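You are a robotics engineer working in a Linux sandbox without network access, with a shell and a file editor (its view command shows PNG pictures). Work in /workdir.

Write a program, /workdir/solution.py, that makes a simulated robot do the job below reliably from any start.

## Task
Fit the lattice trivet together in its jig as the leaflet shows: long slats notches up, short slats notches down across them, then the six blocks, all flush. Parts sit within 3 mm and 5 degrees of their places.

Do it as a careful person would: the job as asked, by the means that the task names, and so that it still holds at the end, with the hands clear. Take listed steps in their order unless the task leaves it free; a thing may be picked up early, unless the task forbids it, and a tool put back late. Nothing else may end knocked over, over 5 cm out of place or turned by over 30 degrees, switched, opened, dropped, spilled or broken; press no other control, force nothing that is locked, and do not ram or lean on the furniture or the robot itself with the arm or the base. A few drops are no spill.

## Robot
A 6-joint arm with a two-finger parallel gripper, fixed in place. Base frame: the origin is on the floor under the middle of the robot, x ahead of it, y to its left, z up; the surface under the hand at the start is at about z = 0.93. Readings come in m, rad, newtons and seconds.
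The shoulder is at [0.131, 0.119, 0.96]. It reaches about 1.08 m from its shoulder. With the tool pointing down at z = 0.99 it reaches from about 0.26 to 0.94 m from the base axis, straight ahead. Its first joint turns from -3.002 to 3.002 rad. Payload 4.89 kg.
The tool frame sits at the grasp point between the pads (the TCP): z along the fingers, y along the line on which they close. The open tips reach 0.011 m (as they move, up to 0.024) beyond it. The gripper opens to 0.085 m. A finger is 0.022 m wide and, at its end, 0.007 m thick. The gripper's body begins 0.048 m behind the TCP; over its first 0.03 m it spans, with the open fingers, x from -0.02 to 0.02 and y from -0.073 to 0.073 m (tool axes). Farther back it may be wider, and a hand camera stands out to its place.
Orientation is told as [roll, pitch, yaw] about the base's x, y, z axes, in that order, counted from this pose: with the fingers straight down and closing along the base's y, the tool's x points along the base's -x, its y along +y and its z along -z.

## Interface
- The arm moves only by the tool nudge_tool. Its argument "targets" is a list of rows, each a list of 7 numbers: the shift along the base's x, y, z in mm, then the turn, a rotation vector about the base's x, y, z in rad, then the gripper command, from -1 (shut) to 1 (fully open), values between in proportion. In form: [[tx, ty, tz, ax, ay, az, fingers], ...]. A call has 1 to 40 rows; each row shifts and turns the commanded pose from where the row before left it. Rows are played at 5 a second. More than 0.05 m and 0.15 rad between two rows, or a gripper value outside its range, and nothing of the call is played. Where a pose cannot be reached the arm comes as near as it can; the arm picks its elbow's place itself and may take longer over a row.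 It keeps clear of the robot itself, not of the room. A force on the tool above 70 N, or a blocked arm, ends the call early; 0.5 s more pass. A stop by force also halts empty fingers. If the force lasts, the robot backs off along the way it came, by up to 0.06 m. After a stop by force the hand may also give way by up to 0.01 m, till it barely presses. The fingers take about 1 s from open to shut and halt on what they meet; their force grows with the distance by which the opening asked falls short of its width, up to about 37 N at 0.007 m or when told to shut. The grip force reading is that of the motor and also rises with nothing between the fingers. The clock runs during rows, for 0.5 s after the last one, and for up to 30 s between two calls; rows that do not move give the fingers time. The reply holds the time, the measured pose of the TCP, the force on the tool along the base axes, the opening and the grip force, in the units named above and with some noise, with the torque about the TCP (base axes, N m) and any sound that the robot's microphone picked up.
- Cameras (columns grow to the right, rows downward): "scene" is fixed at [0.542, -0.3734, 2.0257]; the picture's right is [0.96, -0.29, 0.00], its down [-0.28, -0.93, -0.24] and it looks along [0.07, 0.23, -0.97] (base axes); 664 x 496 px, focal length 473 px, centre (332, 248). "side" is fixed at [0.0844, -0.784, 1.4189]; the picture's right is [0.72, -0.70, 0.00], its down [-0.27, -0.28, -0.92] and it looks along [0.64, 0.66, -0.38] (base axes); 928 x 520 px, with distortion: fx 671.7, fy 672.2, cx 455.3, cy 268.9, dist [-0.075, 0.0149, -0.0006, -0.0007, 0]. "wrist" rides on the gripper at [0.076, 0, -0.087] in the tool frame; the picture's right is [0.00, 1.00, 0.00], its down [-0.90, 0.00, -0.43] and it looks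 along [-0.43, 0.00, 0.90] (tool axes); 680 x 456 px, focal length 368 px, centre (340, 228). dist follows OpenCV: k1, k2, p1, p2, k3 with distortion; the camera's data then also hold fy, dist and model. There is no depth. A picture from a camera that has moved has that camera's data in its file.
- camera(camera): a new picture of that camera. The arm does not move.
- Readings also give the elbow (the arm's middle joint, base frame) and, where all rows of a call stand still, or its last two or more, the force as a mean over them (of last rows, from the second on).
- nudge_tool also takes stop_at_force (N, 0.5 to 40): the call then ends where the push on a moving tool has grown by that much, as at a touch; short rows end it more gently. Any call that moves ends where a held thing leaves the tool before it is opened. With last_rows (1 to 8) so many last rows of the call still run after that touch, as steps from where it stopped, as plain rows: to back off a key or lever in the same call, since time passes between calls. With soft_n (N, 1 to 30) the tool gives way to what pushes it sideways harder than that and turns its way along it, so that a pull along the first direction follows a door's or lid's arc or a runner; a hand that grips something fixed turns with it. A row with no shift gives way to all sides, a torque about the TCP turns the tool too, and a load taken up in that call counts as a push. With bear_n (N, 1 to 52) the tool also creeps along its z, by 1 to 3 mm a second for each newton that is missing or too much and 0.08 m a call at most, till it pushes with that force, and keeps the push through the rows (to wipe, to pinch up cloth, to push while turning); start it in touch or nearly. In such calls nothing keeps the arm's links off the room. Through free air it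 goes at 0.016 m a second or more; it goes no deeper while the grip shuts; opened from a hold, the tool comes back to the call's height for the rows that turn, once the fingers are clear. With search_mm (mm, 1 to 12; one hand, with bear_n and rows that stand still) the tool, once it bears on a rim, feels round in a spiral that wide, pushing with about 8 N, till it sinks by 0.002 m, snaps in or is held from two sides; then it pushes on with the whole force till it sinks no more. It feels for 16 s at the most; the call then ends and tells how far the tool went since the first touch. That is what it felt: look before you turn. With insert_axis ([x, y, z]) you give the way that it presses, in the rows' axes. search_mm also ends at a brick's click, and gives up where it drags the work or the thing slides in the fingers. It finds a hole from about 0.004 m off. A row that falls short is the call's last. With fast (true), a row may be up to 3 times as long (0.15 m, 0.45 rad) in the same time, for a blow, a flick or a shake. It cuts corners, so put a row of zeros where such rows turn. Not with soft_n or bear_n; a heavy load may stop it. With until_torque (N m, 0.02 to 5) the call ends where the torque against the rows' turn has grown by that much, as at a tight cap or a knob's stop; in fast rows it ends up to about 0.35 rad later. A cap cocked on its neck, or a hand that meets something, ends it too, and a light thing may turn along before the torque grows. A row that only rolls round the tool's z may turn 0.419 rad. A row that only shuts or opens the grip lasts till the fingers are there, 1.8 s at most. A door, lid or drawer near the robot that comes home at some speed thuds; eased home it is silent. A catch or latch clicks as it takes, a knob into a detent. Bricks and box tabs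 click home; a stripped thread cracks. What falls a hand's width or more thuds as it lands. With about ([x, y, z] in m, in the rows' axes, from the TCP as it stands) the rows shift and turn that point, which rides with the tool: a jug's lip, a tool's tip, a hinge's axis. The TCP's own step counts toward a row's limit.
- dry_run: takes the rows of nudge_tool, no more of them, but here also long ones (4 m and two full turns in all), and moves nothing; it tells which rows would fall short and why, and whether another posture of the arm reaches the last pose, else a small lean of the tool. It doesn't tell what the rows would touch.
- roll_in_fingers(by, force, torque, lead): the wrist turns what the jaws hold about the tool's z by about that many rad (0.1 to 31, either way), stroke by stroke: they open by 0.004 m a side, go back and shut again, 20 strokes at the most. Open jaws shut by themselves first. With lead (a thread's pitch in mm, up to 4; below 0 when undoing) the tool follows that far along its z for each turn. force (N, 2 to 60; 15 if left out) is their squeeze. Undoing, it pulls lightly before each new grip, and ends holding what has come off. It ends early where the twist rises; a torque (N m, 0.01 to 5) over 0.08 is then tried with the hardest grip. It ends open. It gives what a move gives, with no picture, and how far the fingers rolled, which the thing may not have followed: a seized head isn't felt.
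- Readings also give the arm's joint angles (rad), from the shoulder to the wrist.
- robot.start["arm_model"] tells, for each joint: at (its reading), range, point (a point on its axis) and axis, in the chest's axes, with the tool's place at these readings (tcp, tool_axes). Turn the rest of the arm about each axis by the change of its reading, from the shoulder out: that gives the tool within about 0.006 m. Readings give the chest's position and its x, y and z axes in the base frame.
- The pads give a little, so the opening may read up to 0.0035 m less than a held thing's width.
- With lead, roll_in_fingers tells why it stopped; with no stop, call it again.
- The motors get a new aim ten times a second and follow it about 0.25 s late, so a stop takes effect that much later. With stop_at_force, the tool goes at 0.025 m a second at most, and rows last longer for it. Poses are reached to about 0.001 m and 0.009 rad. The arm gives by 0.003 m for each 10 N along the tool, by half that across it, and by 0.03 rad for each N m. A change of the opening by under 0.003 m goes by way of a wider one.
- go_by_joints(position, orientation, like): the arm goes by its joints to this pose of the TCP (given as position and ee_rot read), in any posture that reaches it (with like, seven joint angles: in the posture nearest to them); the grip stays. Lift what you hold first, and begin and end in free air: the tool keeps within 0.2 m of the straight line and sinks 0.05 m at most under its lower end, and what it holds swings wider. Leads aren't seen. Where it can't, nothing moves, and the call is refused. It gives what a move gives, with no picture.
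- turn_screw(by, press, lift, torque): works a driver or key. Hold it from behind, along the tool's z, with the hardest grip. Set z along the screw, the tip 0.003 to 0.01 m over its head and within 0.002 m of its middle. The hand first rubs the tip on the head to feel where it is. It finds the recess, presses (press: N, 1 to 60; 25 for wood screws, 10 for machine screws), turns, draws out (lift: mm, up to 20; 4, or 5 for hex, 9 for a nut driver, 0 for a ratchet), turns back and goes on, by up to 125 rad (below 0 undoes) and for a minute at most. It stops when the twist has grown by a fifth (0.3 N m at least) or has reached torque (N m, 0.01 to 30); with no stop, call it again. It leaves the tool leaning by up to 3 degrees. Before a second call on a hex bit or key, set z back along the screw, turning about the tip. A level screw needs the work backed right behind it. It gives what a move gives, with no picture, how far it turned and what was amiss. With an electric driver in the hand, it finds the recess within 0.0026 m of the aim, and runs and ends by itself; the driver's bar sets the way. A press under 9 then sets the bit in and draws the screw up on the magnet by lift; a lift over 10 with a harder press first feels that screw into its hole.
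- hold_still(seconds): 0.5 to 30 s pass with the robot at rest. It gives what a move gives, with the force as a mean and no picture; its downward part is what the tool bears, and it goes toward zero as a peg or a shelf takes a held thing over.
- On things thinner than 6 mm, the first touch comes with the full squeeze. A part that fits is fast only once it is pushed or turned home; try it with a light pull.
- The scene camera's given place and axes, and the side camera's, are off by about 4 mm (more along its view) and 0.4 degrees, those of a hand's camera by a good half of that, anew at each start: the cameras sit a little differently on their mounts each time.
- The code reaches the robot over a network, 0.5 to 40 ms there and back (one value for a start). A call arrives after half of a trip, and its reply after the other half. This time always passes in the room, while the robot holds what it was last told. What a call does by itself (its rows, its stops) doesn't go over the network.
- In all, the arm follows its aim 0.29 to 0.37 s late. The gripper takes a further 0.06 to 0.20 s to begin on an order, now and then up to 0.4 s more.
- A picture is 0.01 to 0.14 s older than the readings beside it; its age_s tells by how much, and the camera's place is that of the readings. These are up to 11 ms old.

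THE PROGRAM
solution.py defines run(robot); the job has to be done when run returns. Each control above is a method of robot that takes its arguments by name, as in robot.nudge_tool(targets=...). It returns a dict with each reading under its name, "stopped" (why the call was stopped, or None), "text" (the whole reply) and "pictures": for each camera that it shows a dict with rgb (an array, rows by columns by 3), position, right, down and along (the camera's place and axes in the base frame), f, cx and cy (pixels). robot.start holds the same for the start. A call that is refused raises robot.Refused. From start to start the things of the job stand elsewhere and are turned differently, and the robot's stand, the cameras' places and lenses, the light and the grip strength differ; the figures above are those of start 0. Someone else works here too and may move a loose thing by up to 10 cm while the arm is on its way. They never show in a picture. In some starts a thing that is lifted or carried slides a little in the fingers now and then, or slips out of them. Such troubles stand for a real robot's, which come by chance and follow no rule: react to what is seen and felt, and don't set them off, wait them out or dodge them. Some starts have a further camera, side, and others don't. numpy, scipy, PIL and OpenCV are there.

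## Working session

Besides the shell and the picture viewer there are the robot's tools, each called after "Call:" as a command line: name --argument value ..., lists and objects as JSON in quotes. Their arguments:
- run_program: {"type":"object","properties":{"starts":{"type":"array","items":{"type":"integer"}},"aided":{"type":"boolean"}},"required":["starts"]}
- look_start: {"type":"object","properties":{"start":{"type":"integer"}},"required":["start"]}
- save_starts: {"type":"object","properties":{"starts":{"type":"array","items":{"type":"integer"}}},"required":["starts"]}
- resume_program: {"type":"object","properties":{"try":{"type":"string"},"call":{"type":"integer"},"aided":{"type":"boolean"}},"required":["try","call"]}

Start 0 reads:
clock: 0.0
position: [0.4665, -0.0859, 1.2256]
ee_rot: [0.0, 0.0, 0.0]
contact_force: [0.3, -0.1, 0.6]
ft_torque: [-0.02, -0.01, -0.01]
opening: 0.085
grip_force: 0.0
joint angles: [-0.538, -0.209, 0.0, 1.543, 1.335, 1.571, -0.538]
elbow: [-0.0099, 0.051, 1.3765]
chest position: [-0.0001, 0.0001, 0.9601]
chest axes: [[1.0, 0.0, 0.0], [0.0, 1.0, 0.0], [0.0, 0.0, 1.0]]
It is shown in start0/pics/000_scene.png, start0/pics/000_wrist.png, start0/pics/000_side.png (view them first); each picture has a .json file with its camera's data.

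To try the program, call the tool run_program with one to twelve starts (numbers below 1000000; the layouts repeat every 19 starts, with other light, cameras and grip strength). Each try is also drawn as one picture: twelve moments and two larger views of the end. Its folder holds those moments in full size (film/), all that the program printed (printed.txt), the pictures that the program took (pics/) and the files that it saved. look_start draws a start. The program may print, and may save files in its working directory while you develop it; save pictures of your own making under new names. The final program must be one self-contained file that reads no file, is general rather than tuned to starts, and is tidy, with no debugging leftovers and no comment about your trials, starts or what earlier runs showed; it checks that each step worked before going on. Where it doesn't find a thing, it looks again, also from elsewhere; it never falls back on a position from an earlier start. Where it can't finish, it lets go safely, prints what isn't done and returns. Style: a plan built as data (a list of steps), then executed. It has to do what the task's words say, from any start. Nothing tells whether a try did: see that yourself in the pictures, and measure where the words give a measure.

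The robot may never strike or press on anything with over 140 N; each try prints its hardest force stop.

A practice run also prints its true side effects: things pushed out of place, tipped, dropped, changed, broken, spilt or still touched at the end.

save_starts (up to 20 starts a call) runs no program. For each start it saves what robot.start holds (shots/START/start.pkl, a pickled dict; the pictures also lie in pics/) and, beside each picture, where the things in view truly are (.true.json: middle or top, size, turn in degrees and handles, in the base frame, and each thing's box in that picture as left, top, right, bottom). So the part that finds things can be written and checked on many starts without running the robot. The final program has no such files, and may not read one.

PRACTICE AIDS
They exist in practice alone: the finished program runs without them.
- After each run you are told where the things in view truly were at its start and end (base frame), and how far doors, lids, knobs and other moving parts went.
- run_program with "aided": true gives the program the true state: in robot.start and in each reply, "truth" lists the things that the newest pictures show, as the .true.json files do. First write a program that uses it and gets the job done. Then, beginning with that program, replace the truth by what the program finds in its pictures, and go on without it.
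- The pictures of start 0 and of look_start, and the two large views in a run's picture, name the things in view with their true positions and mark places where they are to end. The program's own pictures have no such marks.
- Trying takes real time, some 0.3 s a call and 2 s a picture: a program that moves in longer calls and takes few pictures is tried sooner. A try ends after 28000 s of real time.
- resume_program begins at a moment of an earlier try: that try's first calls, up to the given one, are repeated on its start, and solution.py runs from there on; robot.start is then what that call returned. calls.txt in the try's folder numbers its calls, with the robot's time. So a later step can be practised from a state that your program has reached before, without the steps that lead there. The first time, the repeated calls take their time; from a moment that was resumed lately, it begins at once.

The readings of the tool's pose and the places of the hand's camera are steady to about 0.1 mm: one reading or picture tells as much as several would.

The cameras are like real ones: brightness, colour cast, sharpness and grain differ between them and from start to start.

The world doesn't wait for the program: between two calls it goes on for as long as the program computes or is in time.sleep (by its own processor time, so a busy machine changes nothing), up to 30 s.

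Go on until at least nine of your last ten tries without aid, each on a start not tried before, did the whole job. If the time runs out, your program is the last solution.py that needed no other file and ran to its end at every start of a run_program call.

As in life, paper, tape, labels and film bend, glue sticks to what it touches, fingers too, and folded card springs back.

```bash
cd /workdir; ls -laR . | head -50; cat start0/pics/*.json; nproc; free -g; python3 -c "import cv2, scipy, numpy; print(cv2.__version__, scipy.__version__, numpy.__version__)"; python3 --version
```

```text
.:
total 16
drwxr-xr-x  4 agent agent 4096 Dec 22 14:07 .
drwxr-xr-x 22 root  root  4096 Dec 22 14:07 ..
drwxr-xr-x  2 agent agent 4096 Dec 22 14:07 pics
drwxr-xr-x  3 agent agent 4096 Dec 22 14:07 start0

./pics:
total 8
drwxr-xr-x 2 agent agent 4096 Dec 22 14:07 .
drwxr-xr-x 4 agent agent 4096 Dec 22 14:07 ..

./start0:
total 12
drwxr-xr-x 3 agent agent 4096 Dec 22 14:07 .
drwxr-xr-x 4 agent agent 4096 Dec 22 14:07 ..
drwxr-xr-x 2 agent agent 4096 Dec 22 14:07 pics

./start0/pics:
total 1600
drwxr-xr-x 2 agent agent   4096 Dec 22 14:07 .
drwxr-xr-x 3 agent agent   4096 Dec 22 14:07 ..
-rw-r--r-- 1 agent agent    194 Jan  1  1970 000_scene.json
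-rw-r--r-- 1 agent agent 520122 Jan  1  1970 000_scene.png
-rw-r--r-- 1 agent agent    277 Jan  1  1970 000_side.json
-rw-r--r-- 1 agent agent 705467 Jan  1  1970 000_side.png
-rw-r--r-- 1 agent agent    197 Jan  1  1970 000_wrist.json
-rw-r--r-- 1 agent agent 387301 Jan  1  1970 000_wrist.png
{"position": [0.542, -0.3734, 2.0257], "right": [0.957, -0.29, 0.0], "down": [-0.2817, -0.9297, -0.2372], "along": [0.0688, 0.227, -0.9715], "f": 472.6, "cx": 332.0, "cy": 248.0, "age_s": 0.024}{"position": [0.0844, -0.784, 1.4189], "right": [0.7169, -0.6971, 0.0], "down": [-0.2678, -0.2754, -0.9233], "along": [0.6436, 0.6619, -0.3841], "f": 671.7, "cx": 455.3, "cy": 268.9, "fy": 672.2, "dist": [-0.075, 0.0149, -0.0006, -0.0007, 0], "model": "radial", "age_s": 0.022}{"position": [0.3889, -0.0856, 1.3116], "right": [-0.0002, 1.0, 0.0009], "down": [0.9024, -0.0001, 0.4307], "along": [0.4307, 0.0008, -0.9024], "f": 368.2, "cx": 340.0, "cy": 228.0, "age_s": 0.038}2
               total        used        free      shared  buff/cache   available
Mem:               3           0           3           0           0           3
Swap:              0           0           0
4.12.0 1.16.1 2.3.5
Python 3.13.15
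```

View /workdir/start0/pics/000_scene.png

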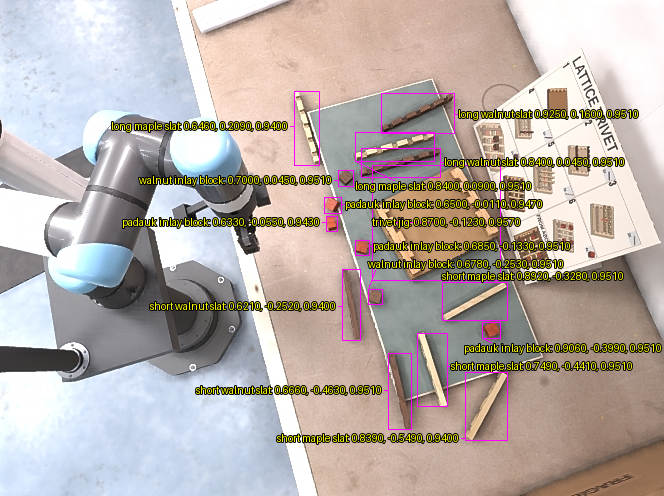

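View /workdir/start0/pics/000_wrist.png

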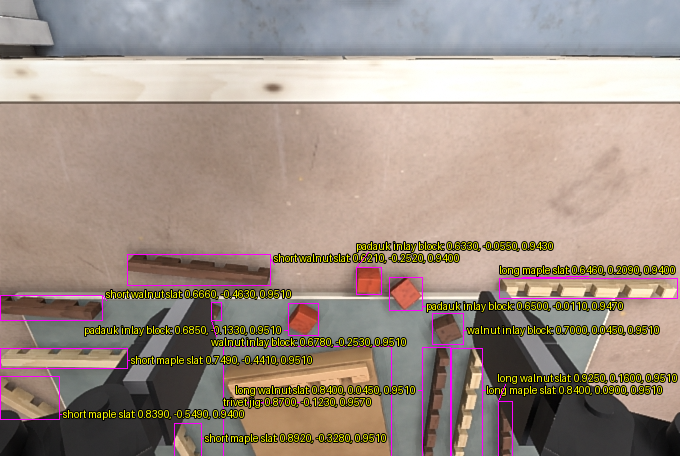

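View /workdir/start0/pics/000_side.png

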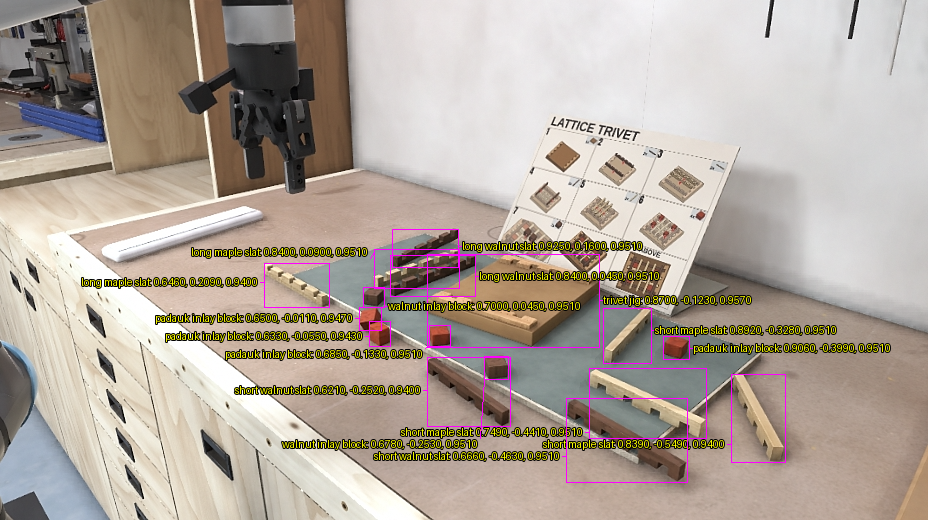

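Call:
save_starts --starts '[0,1,2,3,4,5,6,7,8,9,10,11,12,13,14,15,16,17,18]'

```text
shots/0: start.pkl, pics/000_scene.true.json, pics/000_wrist.true.json, pics/000_side.true.json
shots/1: start.pkl, pics/000_scene.true.json, pics/000_wrist.true.json, pics/000_side.true.json
shots/2: start.pkl, pics/000_scene.true.json, pics/000_wrist.true.json, pics/000_side.true.json
shots/3: start.pkl, pics/000_scene.true.json, pics/000_wrist.true.json, pics/000_side.true.json
shots/4: start.pkl, pics/000_scene.true.json, pics/000_wrist.true.json, pics/000_side.true.json
shots/5: start.pkl, pics/000_scene.true.json, pics/000_wrist.true.json, pics/000_side.true.json
shots/6: start.pkl, pics/000_scene.true.json, pics/000_wrist.true.json, pics/000_side.true.json
shots/7: start.pkl, pics/000_scene.true.json, pics/000_wrist.true.json, pics/000_side.true.json
shots/8: start.pkl, pics/000_scene.true.json, pics/000_wrist.true.json, pics/000_side.true.json
shots/9: start.pkl, pics/000_scene.true.json, pics/000_wrist.true.json, pics/000_side.true.json
shots/10: start.pkl, pics/000_scene.true.json, pics/000_wrist.true.json, pics/000_side.true.json
shots/11: start.pkl, pics/000_scene.true.json, pics/000_wrist.true.json, pics/000_side.true.json
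shots/12: start.pkl, pics/000_scene.true.json, pics/000_wrist.true.json, pics/000_side.true.json
shots/13: start.pkl, pics/000_scene.true.json, pics/000_wrist.true.json, pics/000_side.true.json
shots/14: start.pkl, pics/000_scene.true.json, pics/000_wrist.true.json, pics/000_side.true.json
shots/15: start.pkl, pics/000_scene.true.json, pics/000_wrist.true.json, pics/000_side.true.json
shots/16: start.pkl, pics/000_scene.true.json, pics/000_wrist.true.json, pics/000_side.true.json
shots/17: start.pkl, pics/000_scene.true.json, pics/000_wrist.true.json, pics/000_side.true.json
shots/18: start.pkl, pics/000_scene.true.json, pics/000_wrist.true.json, pics/000_side.true.json
```

Call:
look_start --start 1

```text
clock: 0.0
position: [0.431, 0.1872, 1.274]
ee_rot: [0.0, 0.0, 0.0]
contact_force: [-0.4, 0.5, -0.2]
ft_torque: [-0.01, 0.02, 0.0]
opening: 0.0853
grip_force: 0.0
joint angles: [0.14, -0.175, 0.0, 1.388, 1.213, 1.571, 0.14]
elbow: [-0.0149, -0.0011, 1.3774]
chest position: [-0.0001, 0.0001, 0.9602]
chest axes: [[1.0, -0.0004, 0.0], [0.0004, 1.0, 0.0], [0.0, 0.0, 1.0]]
pictures: runs/002_start1/pics/000_scene.png, runs/002_start1/pics/000_wrist.png, runs/002_start1/pics/000_side.png
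```

```bash
cd /workdir; ls -la shots/0 shots/0/pics runs/*; cat shots/0/pics/000_scene.true.json; echo; python3 -c "
import pickle
d=pickle.load(open('shots/0/start.pkl','rb'))
for k,v in d.items():
    if k!='pictures': print(k,':',v)
for k,v in d['pictures'].items():
    print(k,{a:(b if a!='rgb' else b.shape) for a,b in v.items()})
"
```

```text
runs/002_start1:
total 12
drwxr-xr-x 3 agent agent 4096 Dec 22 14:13 .
drwxr-xr-x 3 agent agent 4096 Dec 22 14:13 ..
drwxr-xr-x 2 agent agent 4096 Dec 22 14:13 pics

shots/0:
total 3304
drwxr-xr-x  3 agent agent    4096 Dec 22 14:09 .
drwxr-xr-x 21 agent agent    4096 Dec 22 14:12 ..
drwxr-xr-x  2 agent agent    4096 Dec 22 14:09 pics
-rw-r--r--  1 agent agent 3369121 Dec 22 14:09 start.pkl

shots/0/pics:
total 1572
drwxr-xr-x 2 agent agent   4096 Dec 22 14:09 .
drwxr-xr-x 3 agent agent   4096 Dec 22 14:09 ..
-rw-r--r-- 1 agent agent    194 Jan  1  1970 000_scene.json
-rw-r--r-- 1 agent agent 501043 Jan  1  1970 000_scene.png
-rw-r--r-- 1 agent agent   2846 Jan  1  1970 000_scene.true.json
-rw-r--r-- 1 agent agent    277 Jan  1  1970 000_side.json
-rw-r--r-- 1 agent agent 693930 Jan  1  1970 000_side.png
-rw-r--r-- 1 agent agent   2848 Jan  1  1970 000_side.true.json
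-rw-r--r-- 1 agent agent    197 Jan  1  1970 000_wrist.json
-rw-r--r-- 1 agent agent 374506 Jan  1  1970 000_wrist.png
-rw-r--r-- 1 agent agent   2812 Jan  1  1970 000_wrist.true.json
{"time_s": 0.0, "things": [{"name": "trivet jig", "centre": [0.87, -0.123, 0.957], "size": [0.236, 0.196, 0.032], "yaw": -170.0, "tilt": 0, "foot_top_z": [0.941, 0.973], "box": [372, 165, 500, 280]}, {"name": "long walnut slat", "centre": [0.84, 0.045, 0.951], "size": [0.2, 0.012, 0.02], "yaw": 0.0, "tilt": 0, "foot_top_z": [0.941, 0.961], "box": [361, 148, 440, 177]}, {"name": "long maple slat", "centre": [0.84, 0.09, 0.951], "size": [0.2, 0.012, 0.02], "yaw": 0.0, "tilt": 0, "foot_top_z": [0.941, 0.961], "box": [355, 132, 434, 161]}, {"name": "long maple slat", "centre": [0.646, 0.209, 0.94], "size": [0.2, 0.012, 0.02], "yaw": -91.0, "tilt": 0, "foot_top_z": [0.93, 0.95], "box": [294, 91, 319, 165]}, {"name": "long walnut slat", "centre": [0.925, 0.16, 0.951], "size": [0.2, 0.012, 0.02], "yaw": -170.0, "tilt": 0, "foot_top_z": [0.941, 0.961], "box": [381, 93, 454, 133]}, {"name": "short walnut slat", "centre": [0.621, -0.252, 0.94], "size": [0.16, 0.012, 0.02], "yaw": 83.0, "tilt": 0, "foot_top_z": [0.93, 0.95], "box": [342, 269, 360, 340]}, {"name": "short maple slat", "centre": [0.892, -0.328, 0.951], "size": [0.16, 0.012, 0.02], "yaw": -169.0, "tilt": 0, "foot_top_z": [0.941, 0.961], "box": [442, 282, 507, 320]}, {"name": "short maple slat", "centre": [0.749, -0.441, 0.951], "size": [0.16, 0.012, 0.02], "yaw": -91.0, "tilt": 0, "foot_top_z": [0.941, 0.961], "box": [417, 333, 447, 406]}, {"name": "short maple slat", "centre": [0.839, -0.549, 0.94], "size": [0.16, 0.012, 0.02], "yaw": -140.0, "tilt": 0, "foot_top_z": [0.93, 0.95], "box": [465, 372, 507, 440]}, {"name": "short walnut slat",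 "centre": [0.666, -0.463, 0.951], "size": [0.16, 0.012, 0.02], "yaw": -95.0, "tilt": 0, "foot_top_z": [0.941, 0.961], "box": [388, 353, 411, 429]}, {"name": "padauk inlay block", "centre": [0.65, -0.011, 0.947], "size": [0.027, 0.027, 0.02], "yaw": -55.0, "tilt": 28, "foot_top_z": [0.929, 0.965], "box": [324, 197, 341, 213]}, {"name": "padauk inlay block", "centre": [0.685, -0.133, 0.951], "size": [0.027, 0.027, 0.02], "yaw": -33.0, "tilt": 0, "foot_top_z": [0.941, 0.961], "box": [355, 240, 369, 255]}, {"name": "padauk inlay block", "centre": [0.633, -0.055, 0.943], "size": [0.027, 0.027, 0.02], "yaw": -93.0, "tilt": 90, "foot_top_z": [0.93, 0.957], "box": [326, 216, 337, 231]}, {"name": "padauk inlay block", "centre": [0.906, -0.399, 0.951], "size": [0.027, 0.027, 0.02], "yaw": -171.0, "tilt": 0, "foot_top_z": [0.941, 0.961], "box": [482, 322, 500, 338]}, {"name": "walnut inlay block", "centre": [0.7, 0.045, 0.951], "size": [0.027, 0.027, 0.02], "yaw": -62.0, "tilt": 0, "foot_top_z": [0.941, 0.961], "box": [338, 170, 353, 186]}, {"name": "walnut inlay block", "centre": [0.678, -0.253, 0.951], "size": [0.027, 0.027, 0.02], "yaw": -34.0, "tilt": 0, "foot_top_z": [0.941, 0.961], "box": [368, 289, 382, 304]}]}
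stopped : None
text : clock: 0.0
position: [0.4665, -0.0859, 1.2256]
ee_rot: [0.0, 0.0, 0.0]
contact_force: [0.3, -0.1, 0.6]
ft_torque: [-0.02, -0.01, -0.01]
opening: 0.085
grip_force: 0.0
joint angles: [-0.538, -0.209, 0.0, 1.543, 1.335, 1.571, -0.538]
elbow: [-0.0099, 0.051, 1.3765]
chest position: [-0.0001, 0.0001, 0.9601]
chest axes: [[1.0, 0.0, 0.0], [0.0, 1.0, 0.0], [0.0, 0.0, 1.0]]
clock : 0.0
position : [0.4665, -0.0859, 1.2256]
ee_rot : [0.0, 0.0, 0.0]
contact_force : [0.3, -0.1, 0.6]
ft_torque : [-0.02, -0.01, -0.01]
opening : 0.085
grip_force : 0.0
joint angles : [-0.538, -0.209, 0.0, 1.543, 1.335, 1.571, -0.538]
elbow : [-0.0099, 0.051, 1.3765]
chest position : [-0.0001, 0.0001, 0.9601]
chest axes : [[1.0, 0.0, 0.0], [0.0, 1.0, 0.0], [0.0, 0.0, 1.0]]
arm_model : {'at': [-0.53669, -0.20892, 0.0, 1.54322, 1.33518, 1.57132, -0.53686], 'range': [[-2.96706, 2.96706], [-1.65806, 1.95477], [0.0, 0.0], [0.03491, 2.86234], [-1.15192, 4.76475], [-2.96706, 2.96706], [-3.05433, 3.05433]], 'point': [[0.06, 0.0, 0.0], [0.1306, 0.1186, 0.0], [0.1306, 0.1186, 0.0], [-0.0121, 0.0511, 0.4158], [0.3154, -0.1438, 0.5076], [0.3803, -0.0346, 0.5076], [0.4663, -0.0858, 0.4076]], 'axis': [[0.0, 0.0, 1.0], [0.5113, 0.8594, 0.0], [0.0, 0.0, 0.0], [0.5113, 0.8594, 0.0], [-0.5113, -0.8594, 0.0], [-0.8594, 0.5113, -0.0007], [0.0004, -0.0007, -1.0]], 'slides': [False, False, False, False, False, False, False], 'tcp': [0.4663, -0.086, 0.2656], 'tool_axes': [[-1.0, -0.0002, -0.0004], [-0.0002, 1.0, -0.0007], [0.0004, -0.0007, -1.0]]}
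scene {'position': array([ 0.542 , -0.3734,  2.0257]), 'right': array([ 0.957, -0.29 ,  0.   ]), 'down': array([-0.2817, -0.9297, -0.2372]), 'along': array([ 0.0688,  0.227 , -0.9715]), 'f': 472.6, 'cx': 332.0, 'cy': 248.0, 'age_s': 0.024, 'rgb': (496, 664, 3)}
wrist {'position': array([ 0.3889, -0.0856,  1.3116]), 'right': array([-2.e-04,  1.e+00,  9.e-04]), 'down': array([ 9.024e-01, -1.000e-04,  4.307e-01]), 'along': array([ 4.307e-01,  8.000e-04, -9.024e-01]), 'f': 368.2, 'cx': 340.0, 'cy': 228.0, 'age_s': 0.038, 'rgb': (456, 680, 3)}
side {'position': array([ 0.0844, -0.784 ,  1.4189]), 'right': array([ 0.7169, -0.6971,  0.    ]), 'down': array([-0.2678, -0.2754, -0.9233]), 'along': array([ 0.6436,  0.6619, -0.3841]), 'f': 671.7, 'cx': 455.3, 'cy': 268.9, 'fy': 672.2, 'dist': array([-0.075 ,  0.0149, -0.0006, -0.0007,  0.    ]), 'model': 'radial', 'age_s': 0.022, 'rgb': (520, 928, 3)}
```

View /workdir/runs/002_start1/pics/000_scene.png

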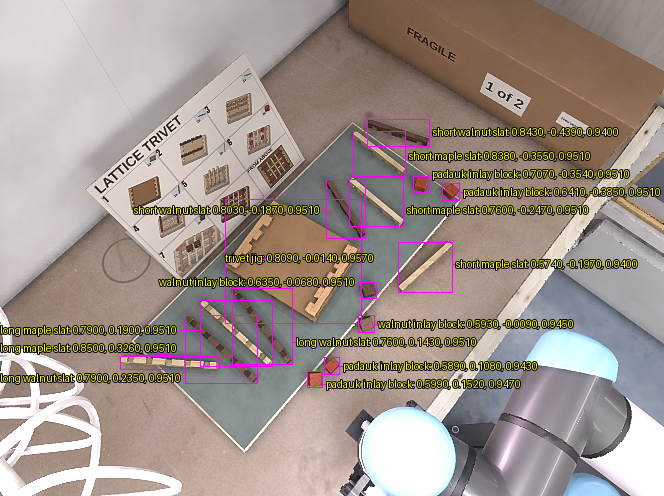

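View /workdir/runs/002_start1/pics/000_side.png

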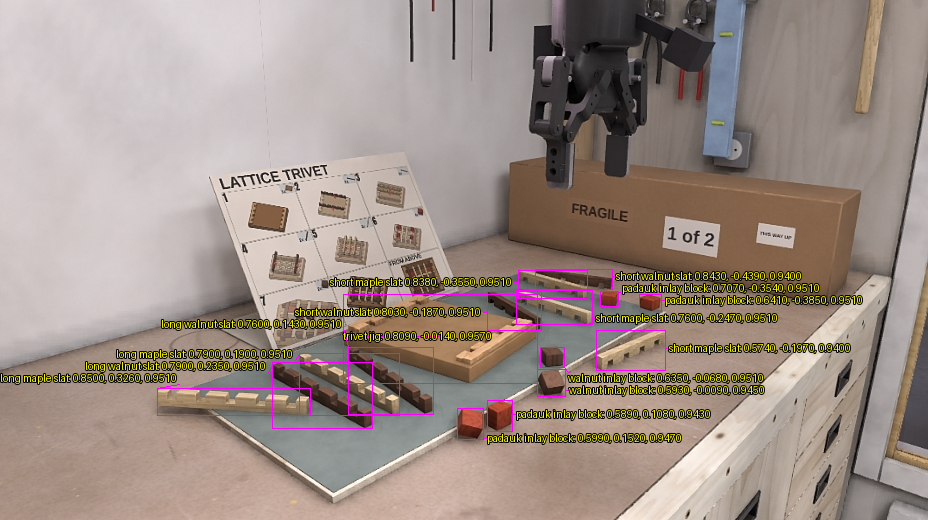

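```bash
cd /workdir; python3 -c "
import json,pickle
for s in range(19):
    d=pickle.load(open(f'shots/{s}/start.pkl','rb'))
    print('==',s,d['position'],list(d['pictures']), [ (k,v['rgb'].shape[:2],round(v['f'])) for k,v in d['pictures'].items()], d['pictures']['scene']['position'])
    t=json.load(open(f'shots/{s}/pics/000_scene.true.json'))
    for o in t['things']:
        print('  ',o['name'][:20].ljust(20),o['centre'],o['yaw'],o['tilt'],o['foot_top_z'], o['size'] if 'jig' in o['name'] else '')
" > truth_all.txt; head -150 truth_all.txt
```

```text
== 0 [0.4665, -0.0859, 1.2256] ['scene', 'wrist', 'side'] [('scene', (496, 664), 473), ('wrist', (456, 680), 368), ('side', (520, 928), 672)] [ 0.542  -0.3734  2.0257]
   trivet jig           [0.87, -0.123, 0.957] -170.0 0 [0.941, 0.973] [0.236, 0.196, 0.032]
   long walnut slat     [0.84, 0.045, 0.951] 0.0 0 [0.941, 0.961] 
   long maple slat      [0.84, 0.09, 0.951] 0.0 0 [0.941, 0.961] 
   long maple slat      [0.646, 0.209, 0.94] -91.0 0 [0.93, 0.95] 
   long walnut slat     [0.925, 0.16, 0.951] -170.0 0 [0.941, 0.961] 
   short walnut slat    [0.621, -0.252, 0.94] 83.0 0 [0.93, 0.95] 
   short maple slat     [0.892, -0.328, 0.951] -169.0 0 [0.941, 0.961] 
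   short maple slat     [0.749, -0.441, 0.951] -91.0 0 [0.941, 0.961] 
   short maple slat     [0.839, -0.549, 0.94] -140.0 0 [0.93, 0.95] 
   short walnut slat    [0.666, -0.463, 0.951] -95.0 0 [0.941, 0.961] 
   padauk inlay block   [0.65, -0.011, 0.947] -55.0 28 [0.929, 0.965] 
   padauk inlay block   [0.685, -0.133, 0.951] -33.0 0 [0.941, 0.961] 
   padauk inlay block   [0.633, -0.055, 0.943] -93.0 90 [0.93, 0.957] 
   padauk inlay block   [0.906, -0.399, 0.951] -171.0 0 [0.941, 0.961] 
   walnut inlay block   [0.7, 0.045, 0.951] -62.0 0 [0.941, 0.961] 
   walnut inlay block   [0.678, -0.253, 0.951] -34.0 0 [0.941, 0.961] 
== 1 [0.431, 0.1872, 1.274] ['scene', 'wrist', 'side'] [('scene', (496, 664), 507), ('wrist', (456, 680), 368), ('side', (520, 928), 672)] [0.4826 0.2262 2.0259]
   trivet jig           [0.809, -0.014, 0.957] 9.0 0 [0.941, 0.973] [0.236, 0.196, 0.032]
   long walnut slat     [0.76, 0.143, 0.951] -10.0 0 [0.941, 0.961] 
   long maple slat      [0.79, 0.19, 0.951] 0.0 0 [0.941, 0.961] 
   long maple slat      [0.85, 0.326, 0.951] -143.0 0 [0.941, 0.961] 
   long walnut slat     [0.79, 0.235, 0.951] 0.0 0 [0.941, 0.961] 
   short walnut slat    [0.803, -0.187, 0.951] 160.0 0 [0.941, 0.961] 
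   short maple slat     [0.574, -0.197, 0.94] 83.0 0 [0.93, 0.95] 
   short maple slat     [0.76, -0.247, 0.951] -3.0 0 [0.941, 0.961] 
   short maple slat     [0.838, -0.355, 0.951] 178.0 0 [0.941, 0.961] 
   short walnut slat    [0.843, -0.439, 0.94] 19.0 0 [0.93, 0.95] 
   padauk inlay block   [0.589, 0.108, 0.943] 176.0 90 [0.93, 0.957] 
   padauk inlay block   [0.599, 0.152, 0.947] 132.0 27 [0.929, 0.964] 
   padauk inlay block   [0.707, -0.354, 0.951] -69.0 0 [0.941, 0.961] 
   padauk inlay block   [0.641, -0.385, 0.951] 175.0 0 [0.941, 0.961] 
   walnut inlay block   [0.635, -0.068, 0.951] -34.0 0 [0.941, 0.961] 
   walnut inlay block   [0.593, -0.009, 0.945] -119.0 32 [0.929, 0.961] 
== 2 [0.2766, -0.2723, 1.2898] ['scene', 'wrist', 'side'] [('scene', (496, 664), 589), ('wrist', (456, 680), 368), ('side', (520, 928), 599)] [ 0.3203 -0.2183  1.9941]
   trivet jig           [0.761, -0.046, 0.957] 2.0 0 [0.941, 0.973] [0.236, 0.196, 0.032]
   long walnut slat     [0.74, 0.145, 0.951] 0.0 0 [0.941, 0.961] 
   long maple slat      [0.74, 0.19, 0.951] 0.0 0 [0.941, 0.961] 
   long maple slat      [0.627, 0.334, 0.951] -176.0 0 [0.941, 0.961] 
   long walnut slat     [0.74, 0.235, 0.951] 0.0 0 [0.941, 0.961] 
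   short walnut slat    [0.75, -0.225, 0.951] 0.0 0 [0.941, 0.961] 
   short maple slat     [0.501, -0.211, 0.94] 83.0 0 [0.93, 0.95] 
   short maple slat     [0.757, -0.446, 0.936] 147.0 90 [0.93, 0.942] 
   short maple slat     [0.774, -0.275, 0.951] 9.0 0 [0.941, 0.961] 
   short walnut slat    [0.718, -0.343, 0.951] -19.0 0 [0.941, 0.961] 
   padauk inlay block   [0.793, 0.094, 0.951] -153.0 0 [0.941, 0.961] 
   padauk inlay block   [0.57, 0.028, 0.951] 11.0 0 [0.941, 0.961] 
   padauk inlay block   [0.54, -0.326, 0.94] -29.0 0 [0.93, 0.95] 
   padauk inlay block   [0.522, -0.086, 0.94] -170.0 0 [0.93, 0.95] 
   walnut inlay block   [0.562, 0.114, 0.951] -154.0 0 [0.941, 0.961] 
   walnut inlay block   [0.644, 0.091, 0.951] 74.0 0 [0.941, 0.961] 
== 3 [0.4986, -0.2004, 1.2201] ['scene', 'wrist', 'side'] [('scene', (496, 664), 523), ('wrist', (456, 680), 368), ('side', (520, 928), 592)] [ 0.4825 -0.0865  1.984 ]
   trivet jig           [0.574, -0.071, 0.957] -8.0 0 [0.941, 0.973] [0.236, 0.196, 0.032]
   long walnut slat     [0.74, 0.095, 0.951] 0.0 0 [0.941, 0.961] 
   long maple slat      [0.74, 0.14, 0.951] 0.0 0 [0.941, 0.961] 
   long maple slat      [0.649, 0.249, 0.951] -177.0 0 [0.941, 0.961] 
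   long walnut slat     [0.729, 0.192, 0.951] 13.0 0 [0.941, 0.961] 
   short walnut slat    [0.573, -0.284, 0.951] 12.0 0 [0.941, 0.961] 
   short maple slat     [0.545, -0.399, 0.949] 10.0 9 [0.93, 0.968] 
   short maple slat     [0.75, -0.32, 0.951] 0.0 0 [0.941, 0.961] 
   short maple slat     [0.827, -0.376, 0.951] -172.0 0 [0.941, 0.961] 
   short walnut slat    [0.799, -0.163, 0.951] -11.0 0 [0.941, 0.961] 
   padauk inlay block   [0.588, 0.135, 0.951] -117.0 0 [0.941, 0.961] 
   padauk inlay block   [0.517, 0.196, 0.94] 112.0 0 [0.93, 0.95] 
   padauk inlay block   [0.721, -0.232, 0.951] -61.0 0 [0.941, 0.961] 
   padauk inlay block   [0.74, -0.47, 0.94] -22.0 0 [0.93, 0.95] 
   walnut inlay block   [0.527, 0.132, 0.94] -85.0 0 [0.93, 0.95] 
   walnut inlay block   [0.742, -0.079, 0.951] 110.0 0 [0.941, 0.961] 
== 4 [0.4742, 0.0261, 1.267] ['scene', 'wrist', 'side'] [('scene', (496, 664), 466), ('wrist', (456, 680), 368), ('side', (520, 928), 672)] [ 0.4935 -0.1229  2.0343]
   trivet jig           [0.73, -0.07, 0.957] -90.0 0 [0.941, 0.973] [0.236, 0.196, 0.032]
   long walnut slat     [0.74, 0.095, 0.951] 0.0 0 [0.941, 0.961] 
   long maple slat      [0.74, 0.14, 0.951] 0.0 0 [0.941, 0.961] 
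   long maple slat      [0.744, 0.297, 0.951] -124.0 0 [0.941, 0.961] 
   long walnut slat     [0.74, 0.185, 0.951] 0.0 0 [0.941, 0.961] 
   short walnut slat    [0.75, -0.275, 0.951] 0.0 0 [0.941, 0.961] 
   short maple slat     [0.516, -0.282, 0.94] 80.0 0 [0.93, 0.95] 
   short maple slat     [0.69, -0.475, 0.94] 177.0 0 [0.93, 0.95] 
   short maple slat     [0.795, -0.415, 0.951] -178.0 0 [0.941, 0.961] 
   short walnut slat    [0.75, -0.365, 0.951] 0.0 0 [0.941, 0.961] 
   padauk inlay block   [0.506, 0.045, 0.94] 112.0 0 [0.93, 0.95] 
   padauk inlay block   [0.549, 0.186, 0.947] 125.0 27 [0.929, 0.964] 
   padauk inlay block   [0.636, -0.429, 0.951] 147.0 0 [0.941, 0.961] 
   padauk inlay block   [0.6, -0.306, 0.951] 155.0 0 [0.941, 0.961] 
   walnut inlay block   [0.517, -0.108, 0.94] 57.0 0 [0.93, 0.95] 
   walnut inlay block   [0.532, -0.158, 0.94] -34.0 0 [0.93, 0.95] 
== 5 [0.4478, -0.1569, 1.2502] ['scene', 'wrist', 'side'] [('scene', (496, 664), 590), ('wrist', (456, 680), 368), ('side', (520, 928), 672)] [0.4689 0.1314 2.0402]
   trivet jig           [0.702, 0.045, 0.957] 3.0 0 [0.941, 0.973] [0.236, 0.196, 0.032]
   long walnut slat     [0.79, 0.195, 0.951] 0.0 0 [0.941, 0.961] 
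   long maple slat      [0.79, 0.24, 0.951] 0.0 0 [0.941, 0.961] 
   long maple slat      [0.709, 0.424, 0.948] -28.0 8 [0.93, 0.965] 
   long walnut slat     [0.79, 0.285, 0.951] 0.0 0 [0.941, 0.961] 
   short walnut slat    [0.8, -0.175, 0.951] 0.0 0 [0.941, 0.961] 
   short maple slat     [0.863, -0.268, 0.951] -178.0 0 [0.941, 0.961] 
   short maple slat     [0.8, -0.22, 0.951] 0.0 0 [0.941, 0.961] 
   short maple slat     [0.789, -0.375, 0.94] -178.0 0 [0.93, 0.95] 
   short walnut slat    [0.645, -0.226, 0.951] -66.0 0 [0.941, 0.961] 
   padauk inlay block   [0.872, 0.096, 0.951] 5.0 0 [0.941, 0.961] 
   padauk inlay block   [0.657, 0.206, 0.951] 16.0 0 [0.941, 0.961] 
   padauk inlay block   [0.574, -0.183, 0.94] -159.0 0 [0.93, 0.95] 
   padauk inlay block   [0.658, -0.089, 0.951] 110.0 0 [0.941, 0.961] 
   walnut inlay block   [0.592, 0.206, 0.94] -107.0 0 [0.93, 0.95] 
   walnut inlay block   [0.898, -0.03, 0.951] 135.0 0 [0.941, 0.961] 
== 6 [0.5072, 0.1119, 1.2221] ['scene', 'wrist', 'side'] [('scene', (496, 664), 492), ('wrist', (456, 680), 368), ('side', (520, 928), 672)] [ 0.5317 -0.4242  1.983 ]
   trivet jig           [0.78, -0.02, 0.957] -90.0 0 [0.941, 0.973] [0.236, 0.196, 0.032]
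   long walnut slat     [0.79, 0.145, 0.951] 0.0 0 [0.941, 0.961] 
   long maple slat      [0.79, 0.19, 0.951] 0.0 0 [0.941, 0.961] 
   long maple slat      [0.814, 0.299, 0.951] 178.0 0 [0.941, 0.961] 
   long walnut slat     [0.593, 0.196, 0.94] -91.0 0 [0.93, 0.95] 
   short walnut slat    [0.8, -0.225, 0.951] 0.0 0 [0.941, 0.961] 
   short maple slat     [0.772, -0.432, 0.946] 149.0 7 [0.93, 0.961] 
   short maple slat     [0.834, -0.294, 0.951] -148.0 0 [0.941, 0.961] 
   short maple slat     [0.8, -0.36, 0.951] 0.0 0 [0.941, 0.961] 
   short walnut slat    [0.626, -0.231, 0.951] 29.0 0 [0.941, 0.961] 
   padauk inlay block   [0.58, 0.057, 0.94] -129.0 0 [0.93, 0.95] 
   padauk inlay block   [0.755, 0.239, 0.951] 41.0 0 [0.941, 0.961] 
   padauk inlay block   [0.652, -0.089, 0.951] -80.0 0 [0.941, 0.961] 
   padauk inlay block   [0.59, -0.071, 0.944] -132.0 26 [0.929, 0.959] 
   walnut inlay block   [0.58, -0.014, 0.94] 91.0 0 [0.93, 0.95] 
   walnut inlay block   [0.574, -0.157, 0.94] -73.0 0 [0.93, 0.95] 
== 7 [0.3185, 0.2217, 1.2601] ['scene', 'wrist', 'side'] [('scene', (496, 664), 577), ('wrist', (456, 680), 368), ('side', (520, 928), 672)] [0.4732 0.0308 2.0266]
   trivet jig           [0.78, 0.03, 0.957] -90.0 0 [0.941, 0.973] [0.236, 0.196, 0.032]
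   long walnut slat     [0.79, 0.195, 0.951] 0.0 0 [0.941, 0.961] 
   long maple slat      [0.859, 0.243, 0.951] 2.0 0 [0.941, 0.961] 
   long maple slat      [0.645, 0.368, 0.951] 0.0 0 [0.941, 0.961] 
   long walnut slat     [0.79, 0.285, 0.951] 0.0 0 [0.941, 0.961] 
   short walnut slat    [0.8, -0.175, 0.951] 0.0 0 [0.941, 0.961] 
   short maple slat     [0.8, -0.13, 0.951] 0.0 0 [0.941, 0.961] 
   short maple slat     [0.574, -0.047, 0.94] -71.0 0 [0.93, 0.95] 
   short maple slat     [0.874, -0.313, 0.951] -177.0 0 [0.941, 0.961] 
   short walnut slat    [0.724, -0.344, 0.951] 80.0 8 [0.93, 0.971] 
   padauk inlay block   [0.636, 0.275, 0.951] -11.0 0 [0.941, 0.961] 
   padauk inlay block   [0.651, 0.09, 0.951] 88.0 0 [0.941, 0.961] 
   padauk inlay block   [0.822, -0.222, 0.951] -6.0 0 [0.941, 0.961] 
   padauk inlay block   [0.597, -0.259, 0.946] 139.0 24 [0.929, 0.963] 
   walnut inlay block   [0.579, 0.11, 0.94] 72.0 0 [0.93, 0.95] 
   walnut inlay block   [0.57, -0.203, 0.94] 101.0 0 [0.93, 0.95] 
== 8 [0.4655, -0.0896, 1.2548] ['scene', 'wrist', 'side'] [('scene', (496, 664), 426), ('wrist', (456, 680), 368), ('side', (520, 928), 672)] [0.4575 0.255  1.9893]
   trivet jig           [0.73, -0.02, 0.957] -90.0 0 [0.941, 0.973] [0.236, 0.196, 0.032]
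   long walnut slat     [0.519, 0.186, 0.947] -145.0 5 [0.93, 0.965] 
   long maple slat      [0.74, 0.19, 0.951] 0.0 0 [0.941, 0.961] 
   long maple slat      [0.717, 0.327, 0.951] -11.0 0 [0.941, 0.961] 
   long walnut slat     [0.74, 0.235, 0.951] 0.0 0 [0.941, 0.961] 
   short walnut slat    [0.75, -0.225, 0.951] 0.0 0 [0.941, 0.961] 
   short maple slat     [0.738, -0.178, 0.951] 173.0 0 [0.941, 0.961] 
   short maple slat     [0.504, -0.231, 0.946] -156.0 4 [0.93, 0.962] 
   short maple slat     [0.75, -0.36, 0.951] 0.0 0 [0.941, 0.961] 
   short walnut slat    [0.759, -0.442, 0.946] -134.0 4 [0.93, 0.962] 
   padauk inlay block   [0.551, 0.071, 0.947] 45.0 29 [0.929, 0.965] 
   padauk inlay block   [0.541, -0.008, 0.945] 150.0 28 [0.929, 0.96] 
   padauk inlay block   [0.584, -0.369, 0.951] -144.0 0 [0.941, 0.961] 
```

```bash
cd /workdir; grep == truth_all.txt; grep jig truth_all.txt; awk '/==/{s=$2} !/==/{print s, $0}' truth_all.txt | grep -v " 0 \[0.9"
```

```text
== 0 [0.4665, -0.0859, 1.2256] ['scene', 'wrist', 'side'] [('scene', (496, 664), 473), ('wrist', (456, 680), 368), ('side', (520, 928), 672)] [ 0.542  -0.3734  2.0257]
== 1 [0.431, 0.1872, 1.274] ['scene', 'wrist', 'side'] [('scene', (496, 664), 507), ('wrist', (456, 680), 368), ('side', (520, 928), 672)] [0.4826 0.2262 2.0259]
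== 2 [0.2766, -0.2723, 1.2898] ['scene', 'wrist', 'side'] [('scene', (496, 664), 589), ('wrist', (456, 680), 368), ('side', (520, 928), 599)] [ 0.3203 -0.2183  1.9941]
== 3 [0.4986, -0.2004, 1.2201] ['scene', 'wrist', 'side'] [('scene', (496, 664), 523), ('wrist', (456, 680), 368), ('side', (520, 928), 592)] [ 0.4825 -0.0865  1.984 ]
== 4 [0.4742, 0.0261, 1.267] ['scene', 'wrist', 'side'] [('scene', (496, 664), 466), ('wrist', (456, 680), 368), ('side', (520, 928), 672)] [ 0.4935 -0.1229  2.0343]
== 5 [0.4478, -0.1569, 1.2502] ['scene', 'wrist', 'side'] [('scene', (496, 664), 590), ('wrist', (456, 680), 368), ('side', (520, 928), 672)] [0.4689 0.1314 2.0402]
== 6 [0.5072, 0.1119, 1.2221] ['scene', 'wrist', 'side'] [('scene', (496, 664), 492), ('wrist', (456, 680), 368), ('side', (520, 928), 672)] [ 0.5317 -0.4242  1.983 ]
== 7 [0.3185, 0.2217, 1.2601] ['scene', 'wrist', 'side'] [('scene', (496, 664), 577), ('wrist', (456, 680), 368), ('side', (520, 928), 672)] [0.4732 0.0308 2.0266]
== 8 [0.4655, -0.0896, 1.2548] ['scene', 'wrist', 'side'] [('scene', (496, 664), 426), ('wrist', (456, 680), 368), ('side', (520, 928), 672)] [0.4575 0.255  1.9893]
== 9 [0.3175, 0.2232, 1.2801] ['scene', 'wrist', 'side'] [('scene', (496, 664), 515), ('wrist', (456, 680), 368), ('side', (520, 928), 672)] [ 0.3161 -0.1608  1.9486]
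== 10 [0.5024, -0.2491, 1.1992] ['scene', 'wrist', 'side'] [('scene', (496, 664), 619), ('wrist', (456, 680), 368), ('side', (520, 928), 672)] [ 0.3582 -0.012   2.0227]
== 11 [0.5121, 0.0996, 1.2212] ['scene', 'wrist', 'side'] [('scene', (496, 664), 518), ('wrist', (456, 680), 368), ('side', (520, 928), 657)] [ 0.5803 -0.2995  2.0373]
== 12 [0.4647, 0.0961, 1.281] ['scene', 'wrist', 'side'] [('scene', (496, 664), 455), ('wrist', (456, 680), 368), ('side', (520, 928), 672)] [0.4066 0.1821 2.0323]
== 13 [0.4877, -0.2764, 1.2046] ['scene', 'wrist', 'side'] [('scene', (496, 664), 623), ('wrist', (456, 680), 368), ('side', (520, 928), 672)] [0.8686 0.0047 2.0387]
== 14 [0.5192, -0.1832, 1.2215] ['scene', 'wrist', 'side'] [('scene', (496, 664), 574), ('wrist', (456, 680), 368), ('side', (520, 928), 615)] [ 0.4203 -0.0822  2.0953]
== 15 [0.4188, 0.2217, 1.2374] ['scene', 'wrist', 'side'] [('scene', (496, 664), 495), ('wrist', (456, 680), 368), ('side', (520, 928), 645)] [0.558  0.1235 2.0322]
== 16 [0.356, -0.3802, 1.1861] ['scene', 'wrist', 'side'] [('scene', (496, 664), 577), ('wrist', (456, 680), 368), ('side', (520, 928), 672)] [0.5773 0.0164 2.072 ]
== 17 [0.4141, -0.1956, 1.2929] ['scene', 'wrist', 'side'] [('scene', (496, 664), 411), ('wrist', (456, 680), 368), ('side', (520, 928), 672)] [ 0.4102 -0.2071  2.0019]
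== 18 [0.361, -0.3079, 1.2077] ['scene', 'wrist', 'side'] [('scene', (496, 664), 449), ('wrist', (456, 680), 368), ('side', (520, 928), 672)] [0.5649 0.2457 2.0302]
   trivet jig           [0.87, -0.123, 0.957] -170.0 0 [0.941, 0.973] [0.236, 0.196, 0.032]
   trivet jig           [0.809, -0.014, 0.957] 9.0 0 [0.941, 0.973] [0.236, 0.196, 0.032]
   trivet jig           [0.761, -0.046, 0.957] 2.0 0 [0.941, 0.973] [0.236, 0.196, 0.032]
   trivet jig           [0.574, -0.071, 0.957] -8.0 0 [0.941, 0.973] [0.236, 0.196, 0.032]
   trivet jig           [0.73, -0.07, 0.957] -90.0 0 [0.941, 0.973] [0.236, 0.196, 0.032]
   trivet jig           [0.702, 0.045, 0.957] 3.0 0 [0.941, 0.973] [0.236, 0.196, 0.032]
   trivet jig           [0.78, -0.02, 0.957] -90.0 0 [0.941, 0.973] [0.236, 0.196, 0.032]
   trivet jig           [0.78, 0.03, 0.957] -90.0 0 [0.941, 0.973] [0.236, 0.196, 0.032]
   trivet jig           [0.73, -0.02, 0.957] -90.0 0 [0.941, 0.973] [0.236, 0.196, 0.032]
   trivet jig           [0.78, 0.03, 0.957] -90.0 0 [0.941, 0.973] [0.236, 0.196, 0.032]
   trivet jig           [0.83, 0.08, 0.957] -90.0 0 [0.941, 0.973] [0.236, 0.196, 0.032]
   trivet jig           [0.901, 0.037, 0.957] -87.0 0 [0.941, 0.973] [0.236, 0.196, 0.032]
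   trivet jig           [0.78, 0.03, 0.957] -90.0 0 [0.941, 0.973] [0.236, 0.196, 0.032]
   trivet jig           [0.754, 0.029, 0.957] -17.0 0 [0.941, 0.973] [0.236, 0.196, 0.032]
   trivet jig           [0.78, -0.02, 0.957] -90.0 0 [0.941, 0.973] [0.236, 0.196, 0.032]
   trivet jig           [0.83, -0.02, 0.957] -90.0 0 [0.941, 0.973] [0.236, 0.196, 0.032]
   trivet jig           [0.83, -0.02, 0.957] -90.0 0 [0.941, 0.973] [0.236, 0.196, 0.032]
   trivet jig           [0.73, 0.03, 0.957] -90.0 0 [0.941, 0.973] [0.236, 0.196, 0.032]
   trivet jig           [0.88, -0.02, 0.957] -90.0 0 [0.941, 0.973] [0.236, 0.196, 0.032]
0    padauk inlay block   [0.65, -0.011, 0.947] -55.0 28 [0.929, 0.965] 
0    padauk inlay block   [0.633, -0.055, 0.943] -93.0 90 [0.93, 0.957] 
1    padauk inlay block   [0.589, 0.108, 0.943] 176.0 90 [0.93, 0.957] 
1    padauk inlay block   [0.599, 0.152, 0.947] 132.0 27 [0.929, 0.964] 
1    walnut inlay block   [0.593, -0.009, 0.945] -119.0 32 [0.929, 0.961] 
2    short maple slat     [0.757, -0.446, 0.936] 147.0 90 [0.93, 0.942] 
3    short maple slat     [0.545, -0.399, 0.949] 10.0 9 [0.93, 0.968] 
4    padauk inlay block   [0.549, 0.186, 0.947] 125.0 27 [0.929, 0.964] 
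5    long maple slat      [0.709, 0.424, 0.948] -28.0 8 [0.93, 0.965] 
6    short maple slat     [0.772, -0.432, 0.946] 149.0 7 [0.93, 0.961] 
6    padauk inlay block   [0.59, -0.071, 0.944] -132.0 26 [0.929, 0.959] 
7    short walnut slat    [0.724, -0.344, 0.951] 80.0 8 [0.93, 0.971] 
7    padauk inlay block   [0.597, -0.259, 0.946] 139.0 24 [0.929, 0.963] 
8    long walnut slat     [0.519, 0.186, 0.947] -145.0 5 [0.93, 0.965] 
8    short maple slat     [0.504, -0.231, 0.946] -156.0 4 [0.93, 0.962] 
8    short walnut slat    [0.759, -0.442, 0.946] -134.0 4 [0.93, 0.962] 
8    padauk inlay block   [0.551, 0.071, 0.947] 45.0 29 [0.929, 0.965] 
8    padauk inlay block   [0.541, -0.008, 0.945] 150.0 28 [0.929, 0.96] 
9    long walnut slat     [0.568, 0.16, 0.946] 114.0 7 [0.93, 0.961] 
9    short maple slat     [0.59, -0.208, 0.948] -120.0 10 [0.93, 0.965] 
9    short maple slat     [0.689, -0.364, 0.946] 161.0 12 [0.93, 0.963] 
9    short walnut slat    [0.869, -0.356, 0.948] 36.0 6 [0.93, 0.966] 
10    long maple slat      [0.843, 0.469, 0.948] 154.0 9 [0.93, 0.966] 
10    padauk inlay block   [0.648, 0.341, 0.945] 81.0 38 [0.929, 0.962] 
10    padauk inlay block   [0.635, 0.243, 0.943] -25.0 90 [0.93, 0.957] 
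11    short walnut slat    [0.64, -0.233, 0.936] 92.0 90 [0.93, 0.942] 
11    short maple slat     [0.869, -0.396, 0.946] -111.0 4 [0.93, 0.962] 
11    walnut inlay block   [0.637, 0.262, 0.943] 66.0 90 [0.93, 0.957] 
12    long maple slat      [0.581, 0.374, 0.949] 12.0 5 [0.93, 0.967] 
12    short maple slat     [0.557, -0.193, 0.946] 140.0 4 [0.93, 0.962] 
12    short maple slat     [0.729, -0.382, 0.946] -148.0 7 [0.93, 0.962] 
12    padauk inlay block   [0.592, 0.221, 0.945] 154.0 28 [0.929, 0.96] 
13    short walnut slat    [0.543, 0.06, 0.947] 104.0 16 [0.93, 0.963] 
13    padauk inlay block   [0.547, -0.22, 0.946] 41.0 24 [0.929, 0.963] 
14    long maple slat      [0.808, 0.37, 0.936] -176.0 90 [0.93, 0.942] 
14    short maple slat     [0.775, -0.451, 0.946] -113.0 4 [0.93, 0.962] 
14    padauk inlay block   [0.708, -0.402, 0.947] 42.0 26 [0.929, 0.964] 
15    short walnut slat    [0.801, -0.415, 0.946] 159.0 8 [0.93, 0.962] 
15    padauk inlay block   [0.635, -0.105, 0.943] 69.0 90 [0.93, 0.957] 
16    long maple slat      [0.799, 0.358, 0.949] -25.0 12 [0.93, 0.969] 
16    short walnut slat    [0.618, -0.167, 0.947] 27.0 5 [0.93, 0.964] 
16    short maple slat     [0.623, -0.048, 0.947] 134.0 7 [0.93, 0.964] 
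16    padauk inlay block   [0.639, 0.116, 0.943] -79.0 90 [0.93, 0.957] 
17    short walnut slat    [0.584, -0.344, 0.95] -32.0 13 [0.93, 0.971] 
18    long maple slat      [0.791, 0.366, 0.949] 122.0 6 [0.93, 0.969] 
18    short walnut slat    [0.869, -0.403, 0.936] 179.0 90 [0.93, 0.942] 
18    padauk inlay block   [0.696, 0.12, 0.946] -59.0 25 [0.929, 0.963] 
```

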